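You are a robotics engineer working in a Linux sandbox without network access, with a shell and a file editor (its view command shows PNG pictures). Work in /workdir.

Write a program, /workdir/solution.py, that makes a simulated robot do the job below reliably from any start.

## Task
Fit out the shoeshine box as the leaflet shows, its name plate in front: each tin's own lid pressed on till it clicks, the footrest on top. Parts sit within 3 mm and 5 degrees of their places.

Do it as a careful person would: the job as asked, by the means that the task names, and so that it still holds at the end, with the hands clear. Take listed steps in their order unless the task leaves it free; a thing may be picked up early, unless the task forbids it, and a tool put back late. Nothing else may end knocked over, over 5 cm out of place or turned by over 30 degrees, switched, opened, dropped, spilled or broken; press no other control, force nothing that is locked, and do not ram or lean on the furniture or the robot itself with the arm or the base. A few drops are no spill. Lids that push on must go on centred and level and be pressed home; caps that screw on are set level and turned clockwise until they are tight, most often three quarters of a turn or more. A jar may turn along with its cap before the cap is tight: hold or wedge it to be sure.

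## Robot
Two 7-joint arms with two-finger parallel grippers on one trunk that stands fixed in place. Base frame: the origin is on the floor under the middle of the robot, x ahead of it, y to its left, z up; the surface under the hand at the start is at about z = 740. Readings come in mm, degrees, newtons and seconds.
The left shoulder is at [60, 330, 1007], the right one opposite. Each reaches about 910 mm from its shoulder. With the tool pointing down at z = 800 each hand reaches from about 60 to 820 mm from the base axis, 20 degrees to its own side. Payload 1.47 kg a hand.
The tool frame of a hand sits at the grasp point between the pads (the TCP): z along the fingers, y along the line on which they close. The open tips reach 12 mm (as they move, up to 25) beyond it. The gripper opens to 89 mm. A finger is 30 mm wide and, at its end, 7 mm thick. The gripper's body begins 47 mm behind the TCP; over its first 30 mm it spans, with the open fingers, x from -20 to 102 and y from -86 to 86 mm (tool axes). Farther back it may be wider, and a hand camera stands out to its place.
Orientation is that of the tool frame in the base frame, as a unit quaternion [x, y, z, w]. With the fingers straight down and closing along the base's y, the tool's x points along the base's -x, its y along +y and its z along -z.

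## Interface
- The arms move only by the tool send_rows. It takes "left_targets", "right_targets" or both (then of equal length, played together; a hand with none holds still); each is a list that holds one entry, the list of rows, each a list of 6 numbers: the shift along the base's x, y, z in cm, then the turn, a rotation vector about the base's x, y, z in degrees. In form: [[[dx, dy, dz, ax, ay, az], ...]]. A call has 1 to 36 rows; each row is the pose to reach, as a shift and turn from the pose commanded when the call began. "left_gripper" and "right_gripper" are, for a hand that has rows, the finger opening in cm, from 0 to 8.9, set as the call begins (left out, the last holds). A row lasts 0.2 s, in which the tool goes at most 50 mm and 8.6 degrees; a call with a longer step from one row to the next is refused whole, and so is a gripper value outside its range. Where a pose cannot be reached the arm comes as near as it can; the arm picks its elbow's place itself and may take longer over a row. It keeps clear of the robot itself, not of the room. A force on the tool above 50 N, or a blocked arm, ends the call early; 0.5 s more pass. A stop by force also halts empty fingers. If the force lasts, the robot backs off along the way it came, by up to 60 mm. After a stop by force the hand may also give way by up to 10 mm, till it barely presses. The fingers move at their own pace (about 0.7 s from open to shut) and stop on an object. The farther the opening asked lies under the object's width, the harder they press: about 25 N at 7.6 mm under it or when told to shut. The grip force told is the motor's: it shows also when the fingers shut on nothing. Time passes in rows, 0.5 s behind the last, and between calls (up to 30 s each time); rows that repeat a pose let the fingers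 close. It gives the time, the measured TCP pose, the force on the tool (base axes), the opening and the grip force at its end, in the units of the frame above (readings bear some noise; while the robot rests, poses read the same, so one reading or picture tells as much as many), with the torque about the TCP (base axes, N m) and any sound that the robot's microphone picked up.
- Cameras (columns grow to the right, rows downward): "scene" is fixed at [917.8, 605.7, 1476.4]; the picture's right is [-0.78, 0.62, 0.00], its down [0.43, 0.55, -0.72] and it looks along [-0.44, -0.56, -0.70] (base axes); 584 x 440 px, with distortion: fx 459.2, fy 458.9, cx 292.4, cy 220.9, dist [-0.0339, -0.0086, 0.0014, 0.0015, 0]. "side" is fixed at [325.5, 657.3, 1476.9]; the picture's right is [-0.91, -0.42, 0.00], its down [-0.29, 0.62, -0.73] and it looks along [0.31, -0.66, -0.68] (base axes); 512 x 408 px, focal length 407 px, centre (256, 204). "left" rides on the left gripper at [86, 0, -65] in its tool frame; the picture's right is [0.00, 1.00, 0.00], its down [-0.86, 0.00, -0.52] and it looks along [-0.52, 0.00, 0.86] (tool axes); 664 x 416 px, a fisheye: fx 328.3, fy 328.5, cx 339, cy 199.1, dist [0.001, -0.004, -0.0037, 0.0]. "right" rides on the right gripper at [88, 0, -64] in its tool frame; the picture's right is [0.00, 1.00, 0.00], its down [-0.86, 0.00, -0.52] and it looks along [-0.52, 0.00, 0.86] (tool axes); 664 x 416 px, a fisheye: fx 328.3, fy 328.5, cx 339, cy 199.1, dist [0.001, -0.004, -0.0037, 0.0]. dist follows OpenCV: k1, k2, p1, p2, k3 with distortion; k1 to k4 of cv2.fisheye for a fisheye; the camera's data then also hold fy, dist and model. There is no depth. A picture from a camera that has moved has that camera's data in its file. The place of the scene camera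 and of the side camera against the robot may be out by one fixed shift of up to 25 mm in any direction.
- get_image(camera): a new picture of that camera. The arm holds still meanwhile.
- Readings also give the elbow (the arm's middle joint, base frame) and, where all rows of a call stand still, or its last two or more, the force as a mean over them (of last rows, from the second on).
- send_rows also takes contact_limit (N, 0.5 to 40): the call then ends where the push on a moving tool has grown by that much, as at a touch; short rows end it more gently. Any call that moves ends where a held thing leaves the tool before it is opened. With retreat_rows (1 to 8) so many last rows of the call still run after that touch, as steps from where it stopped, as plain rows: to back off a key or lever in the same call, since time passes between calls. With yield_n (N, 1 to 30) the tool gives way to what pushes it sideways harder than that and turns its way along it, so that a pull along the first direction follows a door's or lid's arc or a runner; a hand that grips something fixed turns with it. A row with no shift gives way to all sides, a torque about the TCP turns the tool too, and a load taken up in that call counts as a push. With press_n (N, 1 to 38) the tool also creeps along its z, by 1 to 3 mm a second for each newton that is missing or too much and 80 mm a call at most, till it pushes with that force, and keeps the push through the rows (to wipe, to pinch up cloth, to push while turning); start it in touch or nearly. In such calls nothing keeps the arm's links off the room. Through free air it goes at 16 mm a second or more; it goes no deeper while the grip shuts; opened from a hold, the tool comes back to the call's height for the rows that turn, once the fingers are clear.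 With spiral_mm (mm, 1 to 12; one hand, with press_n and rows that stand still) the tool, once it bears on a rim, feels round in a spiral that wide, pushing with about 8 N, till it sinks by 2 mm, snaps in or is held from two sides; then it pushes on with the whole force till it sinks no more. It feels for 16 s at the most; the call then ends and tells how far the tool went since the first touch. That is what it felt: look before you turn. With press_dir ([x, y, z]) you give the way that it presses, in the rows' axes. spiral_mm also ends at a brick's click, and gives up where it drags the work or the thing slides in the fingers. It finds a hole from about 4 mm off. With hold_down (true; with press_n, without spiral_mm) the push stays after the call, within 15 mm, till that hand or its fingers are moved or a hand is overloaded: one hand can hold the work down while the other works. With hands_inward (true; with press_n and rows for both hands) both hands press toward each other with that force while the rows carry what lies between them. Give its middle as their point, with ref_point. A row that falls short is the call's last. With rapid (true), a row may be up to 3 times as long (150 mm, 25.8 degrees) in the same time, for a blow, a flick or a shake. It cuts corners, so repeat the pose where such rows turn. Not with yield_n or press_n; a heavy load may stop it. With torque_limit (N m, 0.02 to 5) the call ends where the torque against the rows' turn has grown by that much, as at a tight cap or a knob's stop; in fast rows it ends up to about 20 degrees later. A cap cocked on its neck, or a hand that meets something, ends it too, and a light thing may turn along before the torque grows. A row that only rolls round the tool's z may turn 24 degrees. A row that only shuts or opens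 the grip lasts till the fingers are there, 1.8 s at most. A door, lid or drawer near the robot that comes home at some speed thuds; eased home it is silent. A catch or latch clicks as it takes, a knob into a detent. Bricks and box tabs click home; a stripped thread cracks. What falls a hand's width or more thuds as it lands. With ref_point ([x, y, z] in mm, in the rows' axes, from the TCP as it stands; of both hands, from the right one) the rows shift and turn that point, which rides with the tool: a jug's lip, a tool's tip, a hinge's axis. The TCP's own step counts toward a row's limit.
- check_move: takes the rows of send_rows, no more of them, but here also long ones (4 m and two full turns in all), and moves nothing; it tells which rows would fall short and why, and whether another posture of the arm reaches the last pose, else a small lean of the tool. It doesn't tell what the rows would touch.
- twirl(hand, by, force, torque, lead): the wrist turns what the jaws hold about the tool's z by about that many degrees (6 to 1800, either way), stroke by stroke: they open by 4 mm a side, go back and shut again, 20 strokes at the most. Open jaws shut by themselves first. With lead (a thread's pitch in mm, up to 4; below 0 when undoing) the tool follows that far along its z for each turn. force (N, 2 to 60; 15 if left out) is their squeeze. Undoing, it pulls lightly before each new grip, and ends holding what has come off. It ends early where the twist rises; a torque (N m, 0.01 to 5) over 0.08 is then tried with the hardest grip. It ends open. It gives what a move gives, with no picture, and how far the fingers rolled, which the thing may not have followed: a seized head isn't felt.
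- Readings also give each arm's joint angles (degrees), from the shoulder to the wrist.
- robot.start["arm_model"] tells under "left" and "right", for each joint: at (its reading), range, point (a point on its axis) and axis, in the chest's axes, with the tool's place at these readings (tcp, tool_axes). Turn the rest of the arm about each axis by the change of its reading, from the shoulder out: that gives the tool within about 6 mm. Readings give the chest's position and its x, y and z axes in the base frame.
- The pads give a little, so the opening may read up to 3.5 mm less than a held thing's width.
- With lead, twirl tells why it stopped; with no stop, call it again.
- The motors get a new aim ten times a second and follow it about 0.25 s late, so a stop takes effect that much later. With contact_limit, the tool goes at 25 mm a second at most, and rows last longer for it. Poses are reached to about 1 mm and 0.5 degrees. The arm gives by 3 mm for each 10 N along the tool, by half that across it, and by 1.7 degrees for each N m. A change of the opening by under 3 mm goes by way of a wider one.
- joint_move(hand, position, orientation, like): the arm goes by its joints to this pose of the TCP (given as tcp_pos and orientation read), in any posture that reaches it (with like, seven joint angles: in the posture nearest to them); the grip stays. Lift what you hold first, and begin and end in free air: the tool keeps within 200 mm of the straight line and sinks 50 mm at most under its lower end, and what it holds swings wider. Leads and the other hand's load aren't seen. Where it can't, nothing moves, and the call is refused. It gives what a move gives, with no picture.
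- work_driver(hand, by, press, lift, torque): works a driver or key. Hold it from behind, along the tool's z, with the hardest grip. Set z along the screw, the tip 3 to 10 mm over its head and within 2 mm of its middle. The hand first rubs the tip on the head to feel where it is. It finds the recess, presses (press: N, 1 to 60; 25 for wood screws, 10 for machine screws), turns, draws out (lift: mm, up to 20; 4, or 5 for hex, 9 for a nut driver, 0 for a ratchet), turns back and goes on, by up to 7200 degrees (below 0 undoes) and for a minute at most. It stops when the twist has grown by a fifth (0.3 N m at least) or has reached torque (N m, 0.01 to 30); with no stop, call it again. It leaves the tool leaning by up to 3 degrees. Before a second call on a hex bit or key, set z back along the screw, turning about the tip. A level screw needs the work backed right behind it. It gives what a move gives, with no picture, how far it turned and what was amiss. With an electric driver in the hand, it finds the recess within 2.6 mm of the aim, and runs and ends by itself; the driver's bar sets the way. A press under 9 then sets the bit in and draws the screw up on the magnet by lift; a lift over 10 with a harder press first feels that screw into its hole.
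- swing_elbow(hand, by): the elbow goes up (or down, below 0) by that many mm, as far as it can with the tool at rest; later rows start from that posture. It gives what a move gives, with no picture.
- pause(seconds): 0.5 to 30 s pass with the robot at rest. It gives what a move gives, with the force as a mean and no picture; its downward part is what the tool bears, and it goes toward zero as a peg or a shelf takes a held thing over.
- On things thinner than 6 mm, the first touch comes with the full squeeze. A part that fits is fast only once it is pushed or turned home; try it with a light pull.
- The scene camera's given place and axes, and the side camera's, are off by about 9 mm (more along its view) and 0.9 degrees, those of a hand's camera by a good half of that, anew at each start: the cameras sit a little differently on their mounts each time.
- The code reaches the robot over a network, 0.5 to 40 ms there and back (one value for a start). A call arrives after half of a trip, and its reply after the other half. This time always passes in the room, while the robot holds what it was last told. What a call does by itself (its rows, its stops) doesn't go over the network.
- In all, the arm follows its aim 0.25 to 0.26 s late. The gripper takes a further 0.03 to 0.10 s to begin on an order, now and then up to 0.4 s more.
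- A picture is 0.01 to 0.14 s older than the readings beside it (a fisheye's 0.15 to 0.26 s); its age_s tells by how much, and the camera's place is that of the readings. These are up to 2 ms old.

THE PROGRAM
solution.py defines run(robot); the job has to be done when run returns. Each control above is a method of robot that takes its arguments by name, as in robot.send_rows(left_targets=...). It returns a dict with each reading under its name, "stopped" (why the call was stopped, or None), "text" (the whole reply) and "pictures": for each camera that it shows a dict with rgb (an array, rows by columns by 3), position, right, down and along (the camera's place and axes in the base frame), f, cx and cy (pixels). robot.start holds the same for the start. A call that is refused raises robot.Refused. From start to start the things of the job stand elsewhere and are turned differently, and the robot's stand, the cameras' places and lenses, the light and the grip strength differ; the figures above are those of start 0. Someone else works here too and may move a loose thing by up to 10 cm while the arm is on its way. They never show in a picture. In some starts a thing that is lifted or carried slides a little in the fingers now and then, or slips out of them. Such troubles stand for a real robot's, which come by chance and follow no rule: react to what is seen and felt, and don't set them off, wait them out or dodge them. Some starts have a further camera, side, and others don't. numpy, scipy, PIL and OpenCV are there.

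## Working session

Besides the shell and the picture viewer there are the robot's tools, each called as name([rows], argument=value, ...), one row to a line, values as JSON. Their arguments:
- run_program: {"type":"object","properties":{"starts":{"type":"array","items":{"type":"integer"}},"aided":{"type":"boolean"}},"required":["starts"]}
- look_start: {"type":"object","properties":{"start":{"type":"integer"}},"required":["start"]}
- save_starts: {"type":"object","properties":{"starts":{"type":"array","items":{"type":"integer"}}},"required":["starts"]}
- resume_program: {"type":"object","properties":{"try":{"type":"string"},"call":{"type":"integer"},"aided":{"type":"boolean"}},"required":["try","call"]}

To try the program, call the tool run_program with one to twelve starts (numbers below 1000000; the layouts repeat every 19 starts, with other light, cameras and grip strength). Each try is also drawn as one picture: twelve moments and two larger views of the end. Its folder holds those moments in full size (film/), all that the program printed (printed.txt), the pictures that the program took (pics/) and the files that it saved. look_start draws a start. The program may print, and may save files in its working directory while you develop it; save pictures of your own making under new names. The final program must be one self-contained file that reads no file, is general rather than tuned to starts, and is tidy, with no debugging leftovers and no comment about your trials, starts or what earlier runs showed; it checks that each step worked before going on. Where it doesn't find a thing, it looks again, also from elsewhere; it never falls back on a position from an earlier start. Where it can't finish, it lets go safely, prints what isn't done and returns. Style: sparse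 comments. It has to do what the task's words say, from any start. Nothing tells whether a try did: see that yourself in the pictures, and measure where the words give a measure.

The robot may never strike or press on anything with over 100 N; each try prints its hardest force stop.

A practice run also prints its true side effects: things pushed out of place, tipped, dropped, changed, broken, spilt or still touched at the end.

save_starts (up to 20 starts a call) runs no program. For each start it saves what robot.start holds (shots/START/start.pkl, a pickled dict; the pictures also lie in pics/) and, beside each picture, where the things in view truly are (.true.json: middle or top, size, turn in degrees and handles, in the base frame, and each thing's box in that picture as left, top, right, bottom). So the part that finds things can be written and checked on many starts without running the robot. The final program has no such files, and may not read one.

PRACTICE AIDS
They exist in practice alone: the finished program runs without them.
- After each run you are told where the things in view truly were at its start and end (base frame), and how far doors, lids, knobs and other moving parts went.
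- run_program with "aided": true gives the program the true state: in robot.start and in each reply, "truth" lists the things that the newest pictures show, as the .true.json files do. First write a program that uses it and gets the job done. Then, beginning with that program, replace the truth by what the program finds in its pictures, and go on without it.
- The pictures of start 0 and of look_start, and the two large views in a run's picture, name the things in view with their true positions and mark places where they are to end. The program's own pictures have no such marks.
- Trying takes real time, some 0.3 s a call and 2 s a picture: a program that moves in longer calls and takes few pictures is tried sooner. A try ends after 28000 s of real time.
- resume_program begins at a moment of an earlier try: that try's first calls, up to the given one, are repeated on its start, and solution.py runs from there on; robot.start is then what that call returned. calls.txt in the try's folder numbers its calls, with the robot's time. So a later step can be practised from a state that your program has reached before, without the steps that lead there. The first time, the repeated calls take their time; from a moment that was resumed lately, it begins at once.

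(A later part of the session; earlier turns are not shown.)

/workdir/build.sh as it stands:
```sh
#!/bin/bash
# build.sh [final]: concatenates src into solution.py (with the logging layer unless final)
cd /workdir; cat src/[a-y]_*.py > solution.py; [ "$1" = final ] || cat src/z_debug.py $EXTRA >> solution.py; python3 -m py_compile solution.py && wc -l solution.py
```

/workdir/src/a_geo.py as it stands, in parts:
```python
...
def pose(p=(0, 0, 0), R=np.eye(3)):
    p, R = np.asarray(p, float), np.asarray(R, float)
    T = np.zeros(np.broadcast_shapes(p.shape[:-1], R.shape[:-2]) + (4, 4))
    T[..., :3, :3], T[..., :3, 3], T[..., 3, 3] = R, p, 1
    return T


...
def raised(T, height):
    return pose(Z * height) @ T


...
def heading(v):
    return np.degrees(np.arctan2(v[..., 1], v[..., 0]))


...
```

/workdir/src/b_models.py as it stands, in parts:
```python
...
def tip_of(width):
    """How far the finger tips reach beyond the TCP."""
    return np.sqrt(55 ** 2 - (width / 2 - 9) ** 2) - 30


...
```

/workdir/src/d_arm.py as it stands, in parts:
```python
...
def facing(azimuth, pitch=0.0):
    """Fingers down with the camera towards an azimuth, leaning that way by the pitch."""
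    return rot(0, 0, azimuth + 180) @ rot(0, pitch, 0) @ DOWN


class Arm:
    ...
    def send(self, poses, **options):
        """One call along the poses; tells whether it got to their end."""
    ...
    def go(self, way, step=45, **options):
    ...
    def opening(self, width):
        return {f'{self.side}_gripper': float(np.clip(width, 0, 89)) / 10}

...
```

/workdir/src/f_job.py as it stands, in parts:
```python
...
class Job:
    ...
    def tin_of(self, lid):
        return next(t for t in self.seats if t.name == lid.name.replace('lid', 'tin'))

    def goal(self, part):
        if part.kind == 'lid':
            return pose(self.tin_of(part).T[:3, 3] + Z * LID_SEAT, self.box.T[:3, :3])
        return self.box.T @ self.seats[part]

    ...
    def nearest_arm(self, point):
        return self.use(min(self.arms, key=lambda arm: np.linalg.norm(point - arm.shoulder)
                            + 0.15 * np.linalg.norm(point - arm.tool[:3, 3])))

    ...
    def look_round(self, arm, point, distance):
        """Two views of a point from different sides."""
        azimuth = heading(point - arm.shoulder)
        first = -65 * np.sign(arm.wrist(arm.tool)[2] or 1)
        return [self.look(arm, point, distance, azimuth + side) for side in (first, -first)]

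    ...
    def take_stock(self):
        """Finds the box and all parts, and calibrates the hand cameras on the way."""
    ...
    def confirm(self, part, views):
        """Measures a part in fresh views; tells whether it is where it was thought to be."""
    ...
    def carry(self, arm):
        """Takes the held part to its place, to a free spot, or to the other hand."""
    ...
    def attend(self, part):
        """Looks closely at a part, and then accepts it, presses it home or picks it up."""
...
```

run_program(starts=[69,63], aided=true)

```text
start 69: the program ran to its end; ended at 335 s after 178 calls; force stops 0; side effects: none; picture: runs/021_start69/film.png
truly, at the start (base frame, mm): long divider middle [751.0, -67.0, 769.0], turned -90.0 degrees; short divider middle [731.0, 268.0, 769.0], turned -90.0 degrees; footrest post middle [801.0, 294.0, 755.0], turned -27.0 degrees; short divider middle [731.0, -402.0, 769.0], turned -90.0 degrees; footrest post middle [625.0, -491.0, 755.0], turned 14.0 degrees; footrest middle [471.0, -67.0, 757.0], turned -90.0 degrees; small black polish tin middle [493.0, 338.0, 759.0], turned 77.0 degrees; small tan polish tin middle [500.0, 249.0, 759.0], turned -91.0 degrees; small oxblood polish tin middle [501.0, 154.0, 759.0], turned -90.0 degrees; wax dauber middle [747.0, 120.0, 783.0], turned -54.0 degrees; shoe white bottle middle [635.0, 252.0, 795.0], turned -88.0 degrees; small buffing brush middle [587.0, -335.0, 770.0], turned 58.0 degrees; small black polish lid middle [501.0, -370.0, 754.0], turned -90.0 degrees; small tan polish lid middle [501.0, -288.0, 754.0], turned -90.0 degrees; small oxblood polish lid middle [501.0, -452.0, 754.0], turned -90.0 degrees; shoeshine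 box middle [616.0, -67.0, 774.0], turned -90.0 degrees
truly, at the end (base frame, mm): long divider middle [751.0, -67.0, 769.0], turned -90.0 degrees; short divider middle [731.0, 268.0, 769.0], turned -90.0 degrees; footrest post middle [801.0, 294.0, 755.0], turned -27.0 degrees; short divider middle [731.0, -402.0, 769.0], turned -90.0 degrees; footrest post middle [625.0, -491.0, 755.0], turned 14.0 degrees; footrest middle [471.0, -67.0, 757.0], turned -90.0 degrees; small black polish tin middle [493.0, 338.0, 759.0], turned 77.0 degrees; small tan polish tin middle [501.0, 246.0, 759.0], turned -92.0 degrees; small oxblood polish tin middle [501.0, 154.0, 759.0], turned -90.0 degrees; wax dauber middle [747.0, 120.0, 783.0], turned -54.0 degrees; shoe white bottle middle [635.0, 252.0, 795.0], turned -88.0 degrees; small buffing brush middle [587.0, -335.0, 770.0], turned 58.0 degrees; small black polish lid middle [493.0, 338.0, 767.0], turned 65.0 degrees; small tan polish lid middle [501.0, 246.0, 767.0], turned 51.0 degrees; small oxblood polish lid middle [501.0, -302.0, 754.0], turned -87.0 degrees; shoeshine box middle [616.0, -67.0, 774.0], turned -90.0 degrees
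black
  feel 3 stop  [-0.4 -0.2  1. ] [0.7, 0.9, 0.9] grip 21.0
   T [('tin', [492.0, 337.0, 759.0], 0), ('lid', [493.0, 338.0, 768.0], 0)] False
   T [('tin', [492.0, 337.0, 759.0], 0), ('lid', [493.0, 338.0, 768.0], 0)] False
  feel 6 stop  [0.3 0.8 5.7] [0.6, 0.2, 0.5] grip 15.5
   T [('tin', [493.0, 338.0, 759.0], 0), ('lid', [493.0, 339.0, 768.0], 0)] False
  feel 12 stop SNAP [0.6 0.5 4.5] [0.1, -0.5, 1.8] grip 14.3
   T [('tin', [493.0, 339.0, 759.0], 0), ('lid', [493.0, 339.0, 767.0], 0)] False
   T [('tin', [493.0, 338.0, 759.0], 0), ('lid', [493.0, 338.0, 767.0], 0)] False
tan
  feel 6 stop SNAP [ 0.4 -0.1  0.2] [0.7, 0.1, 0.9] grip 19.8
   T [('tin', [502.0, 248.0, 760.0], 2), ('lid', [502.0, 249.0, 768.0], 2)] False
   T [('tin', [502.0, 248.0, 759.0], 0), ('lid', [502.0, 248.0, 767.0], 0)] False
  feel 6 stop  [0.  0.3 3.4] [0.7, -1.0, 0.7] grip 15.2
   T [('tin', [503.0, 249.0, 759.0], 0), ('lid', [503.0, 249.0, 767.0], 0)] False
  feel 12 stop  [0.1 0.3 3.4] [-0.3, -1.3, 2.2] grip 15.3
   T [('tin', [503.0, 249.0, 759.0], 0), ('lid', [503.0, 249.0, 767.0], 0)] False
  feel 22 end  [0.8 1.5 2.6] [-3.6, -4.5, 16.4] grip 14.8
   T [('tin', [503.0, 250.0, 759.0], 0), ('lid', [503.0, 250.0, 767.0], 0)] False
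  feel 35 end  [1.4 2.3 2.3] [-4.7, -5.3, 27.8] grip 15.1
   T [('tin', [504.0, 251.0, 759.0], 0), ('lid', [504.0, 251.0, 767.0], 0)] False
   T [('tin', [501.0, 246.0, 759.0], 0), ('lid', [501.0, 246.0, 767.0], 0)] False
oxblood
the oxblood lid slipped out of the fingers

start 63: the program ran to its end; ended at 362 s after 195 calls; force stops 0; side effects: none; picture: runs/021_start63/film.png
truly, at the start (base frame, mm): long divider middle [751.0, -67.0, 769.0], turned -90.0 degrees; short divider middle [731.0, 268.0, 769.0], turned -90.0 degrees; footrest post middle [444.0, 393.0, 754.0], turned 23.0 degrees; short divider middle [731.0, -402.0, 769.0], turned -90.0 degrees; footrest post middle [646.0, -503.0, 755.0], turned 10.0 degrees; footrest middle [471.0, -67.0, 757.0], turned -90.0 degrees; small black polish tin middle [501.0, 318.0, 759.0], turned -90.0 degrees; small tan polish tin middle [501.0, 236.0, 759.0], turned -90.0 degrees; small oxblood polish tin middle [501.0, 154.0, 759.0], turned -90.0 degrees; wax dauber middle [693.0, 146.0, 783.0], turned -169.0 degrees; shoe white bottle middle [597.0, 451.0, 757.0], turned -178.0 degrees; small buffing brush middle [476.0, -547.0, 766.0], turned -64.0 degrees; small black polish lid middle [501.0, -370.0, 754.0], turned -90.0 degrees; small tan polish lid middle [501.0, -288.0, 754.0], turned -90.0 degrees; small oxblood polish lid middle [501.0, -452.0, 754.0], turned -90.0 degrees; shoeshine box middle [616.0, -67.0, 774.0], turned -90.0 degrees
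truly, at the end (base frame, mm): long divider middle [751.0, -67.0, 769.0], turned -90.0 degrees; short divider middle [731.0, 268.0, 769.0], turned -90.0 degrees; footrest post middle [444.0, 394.0, 754.0], turned 22.0 degrees; short divider middle [731.0, -402.0, 769.0], turned -90.0 degrees; footrest post middle [646.0, -503.0, 755.0], turned 10.0 degrees; footrest middle [471.0, -67.0, 757.0], turned -90.0 degrees; small black polish tin middle [500.0, 319.0, 759.0], turned -90.0 degrees; small tan polish tin middle [503.0, 237.0, 759.0], turned -90.0 degrees; small oxblood polish tin middle [502.0, 153.0, 759.0], turned -89.0 degrees; wax dauber middle [693.0, 146.0, 783.0], turned -169.0 degrees; shoe white bottle middle [597.0, 451.0, 757.0], turned -178.0 degrees; small buffing brush middle [476.0, -547.0, 766.0], turned -64.0 degrees; small black polish lid middle [500.0, 319.0, 767.0], turned 62.0 degrees; small tan polish lid middle [503.0, 237.0, 767.0], turned -87.0 degrees; small oxblood polish lid middle [502.0, 153.0, 767.0], turned -17.0 degrees; shoeshine box middle [616.0, -67.0, 774.0], turned -90.0 degrees
black
  feel 3 stop  [0.1 0.8 0.7] [0.4, 0.2, 1.3] grip 27.4
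   T [('tin', [500.0, 319.0, 759.0], 0), ('lid', [500.0, 319.0, 768.0], 0)] False
   T [('tin', [500.0, 319.0, 759.0], 0), ('lid', [500.0, 319.0, 768.0], 0)] False
  feel 6 stop  [0.3 0.7 5.5] [-0.2, -0.1, 1.7] grip 21.5
   T [('tin', [500.0, 319.0, 759.0], 0), ('lid', [500.0, 320.0, 768.0], 0)] False
  feel 12 stop SNAP [0.2 0.1 4.4] [-0.1, 0.4, 1.4] grip 22.2
   T [('tin', [500.0, 319.0, 759.0], 0), ('lid', [500.0, 319.0, 767.0], 0)] False
   T [('tin', [500.0, 319.0, 759.0], 0), ('lid', [500.0, 319.0, 767.0], 0)] False
tan
  feel 6 stop  [ 0.3 -0.2  1. ] [-0.2, 1.0, 1.8] grip 27.6
  feel 7 stop  [0.1 0.  0.9] [-0.2, 0.9, 1.4] grip 27.6
  feel 7 stop  [0.6 0.  0.9] [0.3, 1.5, 1.5] grip 27.8
   T [('tin', [503.0, 238.0, 759.0], 0), ('lid', [503.0, 237.0, 768.0], 0)] False
   T [('tin', [503.0, 237.0, 759.0], 0), ('lid', [503.0, 237.0, 768.0], 0)] False
  feel 6 stop  [-0.   0.2  4.4] [-1.0, -0.3, 0.1] grip 21.8
   T [('tin', [503.0, 238.0, 759.0], 0), ('lid', [503.0, 237.0, 768.0], 0)] False
  feel 12 stop SNAP [-0.   0.   3.3] [-0.4, -0.7, 1.8] grip 22.0
   T [('tin', [504.0, 237.0, 759.0], 0), ('lid', [503.0, 237.0, 767.0], 0)] False
   T [('tin', [503.0, 237.0, 759.0], 0), ('lid', [503.0, 237.0, 767.0], 0)] False
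oxblood
  feel 6 stop  [0.7 0.5 5.9] [0.7, -0.2, 1.2] grip 27.5
  feel 12 end SNAP [ 0.5  1.1 -2.4] [-1.4, -2.6, 10.8] grip 27.8
   T [('tin', [504.0, 155.0, 759.0], 0), ('lid', [504.0, 155.0, 767.0], 1)] False
   T [('tin', [504.0, 155.0, 759.0], 0), ('lid', [504.0, 155.0, 767.0], 0)] False
  feel 6 stop  [ 0.4 -0.2  0.3] [0.1, -0.3, -0.3] grip 21.9
   T [('tin', [504.0, 156.0, 759.0], 0), ('lid', [504.0, 156.0, 767.0], 0)] False
  feel 12 stop  [0.9 1.1 0.3] [0.4, -0.5, 1.1] grip 22.3
   T [('tin', [505.0, 157.0, 759.0], 0), ('lid', [505.0, 157.0, 767.0], 0)] False
  feel 22 end  [ 0.3  1.  -0.3] [-1.7, -2.4, 13.8] grip 22.5
   T [('tin', [505.0, 157.0, 759.0], 0), ('lid', [505.0, 157.0, 767.0], 0)] False
  feel 35 end  [ 1.1  1.4 -0.4] [-4.6, -4.4, 24.2] grip 21.9
   T [('tin', [505.0, 158.0, 759.0], 0), ('lid', [505.0, 158.0, 767.0], 0)] False
   T [('tin', [502.0, 153.0, 759.0], 0), ('lid', [502.0, 153.0, 767.0], 0)] False
```

```bash
cd /workdir && cat > exp/lids.py <<'EOF'

def _run(robot):
    job = Job(robot); job.take_stock()
    def truth(arm, c, tag=''):
        r = robot.get_image(camera=arm.side); print('   T', tag, [(t['centre'], t['tilt']) for t in r['truth'] if c in t['name']], 'snap' in r['text'] or '')
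    def feel(arm, T, f, step=3):
        arm.clicked = False; ok = arm.feel(T, f, step)
        print('  feel', f, 'end' if ok else 'stop', 'SNAP' if arm.clicked else '', ((arm.tool - T)[:3, 3] - (0, 0, 10))[2].round(1), arm.latest[arm.side + '_ft_force'][2], 'grip', arm.latest[arm.side + '_grip_force'])
        return arm.clicked
    for c, mode in (('black', 'weak'), ('tan', 'lift'), ('oxblood', 'weaker')):
        lid = next(t for t in job.seats if t.name == c + ' lid'); tin = job.tin_of(lid)
        arm = job.nearest_arm(tin.centre); job.confirm(tin, job.look_round(arm, tin.centre, 180))
        def push(arm, tool, _):
            if mode == 'lift':
                feel(arm, raised(tool, -10), 2.5, 1.5); truth(arm, c, 'laid')
                arm.go([raised(tool, 25)], 6); truth(arm, c, 'lifted'); feel(arm, raised(tool, -10), 2.5, 1.5)
            else:
                arm.send([arm.tool] * 3, **arm.opening(arm.width - (2.5 if mode == 'weak' else 1.5)))
                for f in (6, 12, 16):
                    if feel(arm, raised(tool, -10), f): break
            truth(arm, c); STATE['laid'] = arm; return False
        Arm.push = push; STATE['laid'] = None
        print(c, mode)
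        while not STATE['laid']:
            holder = next((a for a in job.arms if a.held), None)
            try: job.carry(holder) if holder else job.attend(lid)
            except Trouble as t: print(t); break
        arm = STATE['laid']
        if not arm: continue
        truth(arm, c, 'free')
        tool = pose(job.goal(lid)[:3, 3] + (0, 0, 10 + tip_of(0)), facing(heading(arm.tool[:3, 0])))
        arm.go([raised(tool, 20)], 12, **arm.opening(0))
        for f in (12, 22, 35):
            if feel(arm, raised(tool, -10), f): break
        arm.go([raised(tool, 50)], 12); truth(arm, c)
EOF
EXTRA=exp/lids.py ./build.sh
```

```text
2025 solution.py
```

run_program(starts=[69,63], aided=true)

```text
start 69: the program ran to its end; ended at 350 s after 181 calls; force stops 0; side effects: none; picture: runs/022_start69/film.png
truly, at the start (base frame, mm): long divider middle [751.0, -67.0, 769.0], turned -90.0 degrees; short divider middle [731.0, 268.0, 769.0], turned -90.0 degrees; footrest post middle [801.0, 294.0, 755.0], turned -27.0 degrees; short divider middle [731.0, -402.0, 769.0], turned -90.0 degrees; footrest post middle [625.0, -491.0, 755.0], turned 14.0 degrees; footrest middle [471.0, -67.0, 757.0], turned -90.0 degrees; small black polish tin middle [493.0, 338.0, 759.0], turned 77.0 degrees; small tan polish tin middle [500.0, 249.0, 759.0], turned -91.0 degrees; small oxblood polish tin middle [501.0, 154.0, 759.0], turned -90.0 degrees; wax dauber middle [747.0, 120.0, 783.0], turned -54.0 degrees; shoe white bottle middle [635.0, 252.0, 795.0], turned -88.0 degrees; small buffing brush middle [587.0, -335.0, 770.0], turned 58.0 degrees; small black polish lid middle [501.0, -370.0, 754.0], turned -90.0 degrees; small tan polish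 lid middle [501.0, -288.0, 754.0], turned -90.0 degrees; small oxblood polish lid middle [501.0, -452.0, 754.0], turned -90.0 degrees; shoeshine box middle [616.0, -67.0, 774.0], turned -90.0 degrees
truly, at the end (base frame, mm): long divider middle [751.0, -67.0, 769.0], turned -90.0 degrees; short divider middle [731.0, 268.0, 769.0], turned -90.0 degrees; footrest post middle [801.0, 294.0, 755.0], turned -27.0 degrees; short divider middle [731.0, -402.0, 769.0], turned -90.0 degrees; footrest post middle [625.0, -491.0, 755.0], turned 14.0 degrees; footrest middle [471.0, -67.0, 757.0], turned -90.0 degrees; small black polish tin middle [493.0, 337.0, 759.0], turned 77.0 degrees; small tan polish tin middle [500.0, 247.0, 759.0], turned -91.0 degrees; small oxblood polish tin middle [502.0, 153.0, 759.0], turned -90.0 degrees; wax dauber middle [747.0, 120.0, 783.0], turned -54.0 degrees; shoe white bottle middle [635.0, 252.0, 795.0], turned -88.0 degrees; small buffing brush middle [587.0, -335.0, 770.0], turned 58.0 degrees; small black polish lid middle [493.0, 337.0, 768.0], turned -52.0 degrees; small tan polish lid middle [500.0, 247.0, 767.0], turned 43.0 degrees; small oxblood polish lid middle [501.0, 153.0, 768.0], turned -32.0 degrees; shoeshine box middle [616.0, -67.0, 774.0], turned -90.0 degrees
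black weak
  feel 6 end  -8.6 2.6 grip 5.0
  feel 12 end  -8.8 3.3 grip 5.5
  feel 16 end  -10.7 2.6 grip 5.1
   T  [([493.0, 337.0, 759.0], 0), ([493.0, 337.0, 768.0], 0)] 
   T free [([493.0, 337.0, 759.0], 0), ([493.0, 337.0, 768.0], 0)] 
  feel 12 stop  18.4 0.7 grip 17.1
  feel 22 stop  17.5 -0.6 grip 18.0
  feel 35 stop  16.3 -0.1 grip 16.9
   T  [([493.0, 337.0, 759.0], 0), ([493.0, 337.0, 768.0], 0)] 
tan lift
  feel 2.5 stop  0.6 -0.2 grip 21.1
   T laid [([500.0, 249.0, 759.0], 0), ([501.0, 249.0, 768.0], 0)] 
   T lifted [([500.0, 249.0, 759.0], 0), ([499.0, 248.0, 793.0], 1)] 
  feel 2.5 stop  0.5 0.9 grip 21.3
   T  [([500.0, 250.0, 759.0], 0), ([500.0, 250.0, 768.0], 0)] 
   T free [([500.0, 250.0, 759.0], 0), ([501.0, 249.0, 768.0], 0)] 
  feel 12 end SNAP -0.2 11.0 grip 15.3
   T  [([501.0, 250.0, 759.0], 0), ([501.0, 249.0, 767.0], 0)] 
oxblood weaker
the oxblood lid slipped out of the fingers

start 63: the program ran to its end; ended at 204 s after 88 calls; force stops 0; side effects: none; picture: runs/022_start63/film.png
truly, at the start (base frame, mm): long divider middle [751.0, -67.0, 769.0], turned -90.0 degrees; short divider middle [731.0, 268.0, 769.0], turned -90.0 degrees; footrest post middle [444.0, 393.0, 754.0], turned 23.0 degrees; short divider middle [731.0, -402.0, 769.0], turned -90.0 degrees; footrest post middle [646.0, -503.0, 755.0], turned 10.0 degrees; footrest middle [471.0, -67.0, 757.0], turned -90.0 degrees; small black polish tin middle [501.0, 318.0, 759.0], turned -90.0 degrees; small tan polish tin middle [501.0, 236.0, 759.0], turned -90.0 degrees; small oxblood polish tin middle [501.0, 154.0, 759.0], turned -90.0 degrees; wax dauber middle [693.0, 146.0, 783.0], turned -169.0 degrees; shoe white bottle middle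 [597.0, 451.0, 757.0], turned -178.0 degrees; small buffing brush middle [476.0, -547.0, 766.0], turned -64.0 degrees; small black polish lid middle [501.0, -370.0, 754.0], turned -90.0 degrees; small tan polish lid middle [501.0, -288.0, 754.0], turned -90.0 degrees; small oxblood polish lid middle [501.0, -452.0, 754.0], turned -90.0 degrees; shoeshine box middle [616.0, -67.0, 774.0], turned -90.0 degrees
truly, at the end (base frame, mm): long divider middle [751.0, -67.0, 769.0], turned -90.0 degrees; short divider middle [731.0, 268.0, 769.0], turned -90.0 degrees; footrest post middle [444.0, 393.0, 754.0], turned 23.0 degrees; short divider middle [731.0, -402.0, 769.0], turned -90.0 degrees; footrest post middle [646.0, -503.0, 755.0], turned 10.0 degrees; footrest middle [471.0, -67.0, 757.0], turned -90.0 degrees; small black polish tin middle [501.0, 318.0, 759.0], turned -90.0 degrees; small tan polish tin middle [501.0, 236.0, 759.0], turned -90.0 degrees; small oxblood polish tin middle [501.0, 154.0, 759.0], turned -90.0 degrees; wax dauber middle [693.0, 146.0, 783.0], turned -169.0 degrees; shoe white bottle middle [597.0, 451.0, 757.0], turned -178.0 degrees; small buffing brush middle [476.0, -547.0, 766.0], turned -64.0 degrees; small black polish lid middle [579.0, -383.0, 754.0], turned -89.0 degrees; small tan polish lid middle [501.0, -288.0, 754.0], turned -90.0 degrees; small oxblood polish lid middle [501.0, -452.0, 754.0], turned -90.0 degrees; shoeshine box middle [616.0, -67.0, 774.0], turned -90.0 degrees
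black weak
the black lid is no longer where it was
tan lift
Traceback (most recent call last):
  File "solution.py", line 1986, in run
    _run(Spy(robot))
    ~~~~^^^^^^^^^^^^
  File "solution.py", line 2016, in _run
    try: job.carry(holder) if holder else job.attend(lid)
                                          ~~~~~~~~~~^^^^^
  File "solution.py", line 1943, in new
    r = old(*a, **k); after(r, b, *a, **k); return r
  File "solution.py", line 1845, in attend
    self.pick(part)
    ~~~~~~~~~^^^^^^
  File "solution.py", line 1710, in pick
    raise Hopeless(f'there is no way to take hold of the {part.name}')
<run_path>.Hopeless: there is no way to take hold of the tan lid
```

```bash
cd /workdir && ls && wc -l src/*.py && cat build.sh
```

```text
__pycache__
brief.sh
build.sh
calib.pkl
calib0.py
cam.py
colours.pkl
crop.py
dev.py
ed.py
exp
fix003.npy
found19.pkl
found20.pkl
found21.pkl
found22.pkl
found23.pkl
found24.pkl
found25.pkl
found26.pkl
found27.pkl
found28.pkl
found29.pkl
found30.pkl
found31.pkl
found32.pkl
found33.pkl
found34.pkl
found35.pkl
found36.pkl
found37.pkl
hist.py
meas.py
mont.py
o1.txt
o2.txt
odd.sh
pics
pp.sh
runs
shots
show.py
solution.py
src
start0
sum.sh
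t1.py
t10.py
t11.py
t12.py
t13.py
t14.py
t15.py
t16.py
t17.py
t18.py
t19.py
t2.py
t20.py
t21.py
t22.py
t23.py
t24.py
t25.py
t26.py
t27.py
t3.py
t4.py
t5.py
t6.py
t7.py
t8.py
t9.py
tools_truth.py
v
   260 src/a_geo.py
   199 src/b_models.py
   535 src/c_view.py
   219 src/d_arm.py
   157 src/e_plan.py
   528 src/f_job.py
    92 src/z_debug.py
  1990 total
#!/bin/bash
# build.sh [final]: concatenates src into solution.py (with the logging layer unless final)
cd /workdir; cat src/[a-y]_*.py > solution.py; [ "$1" = final ] || cat src/z_debug.py $EXTRA >> solution.py; python3 -m py_compile solution.py && wc -l solution.py
```

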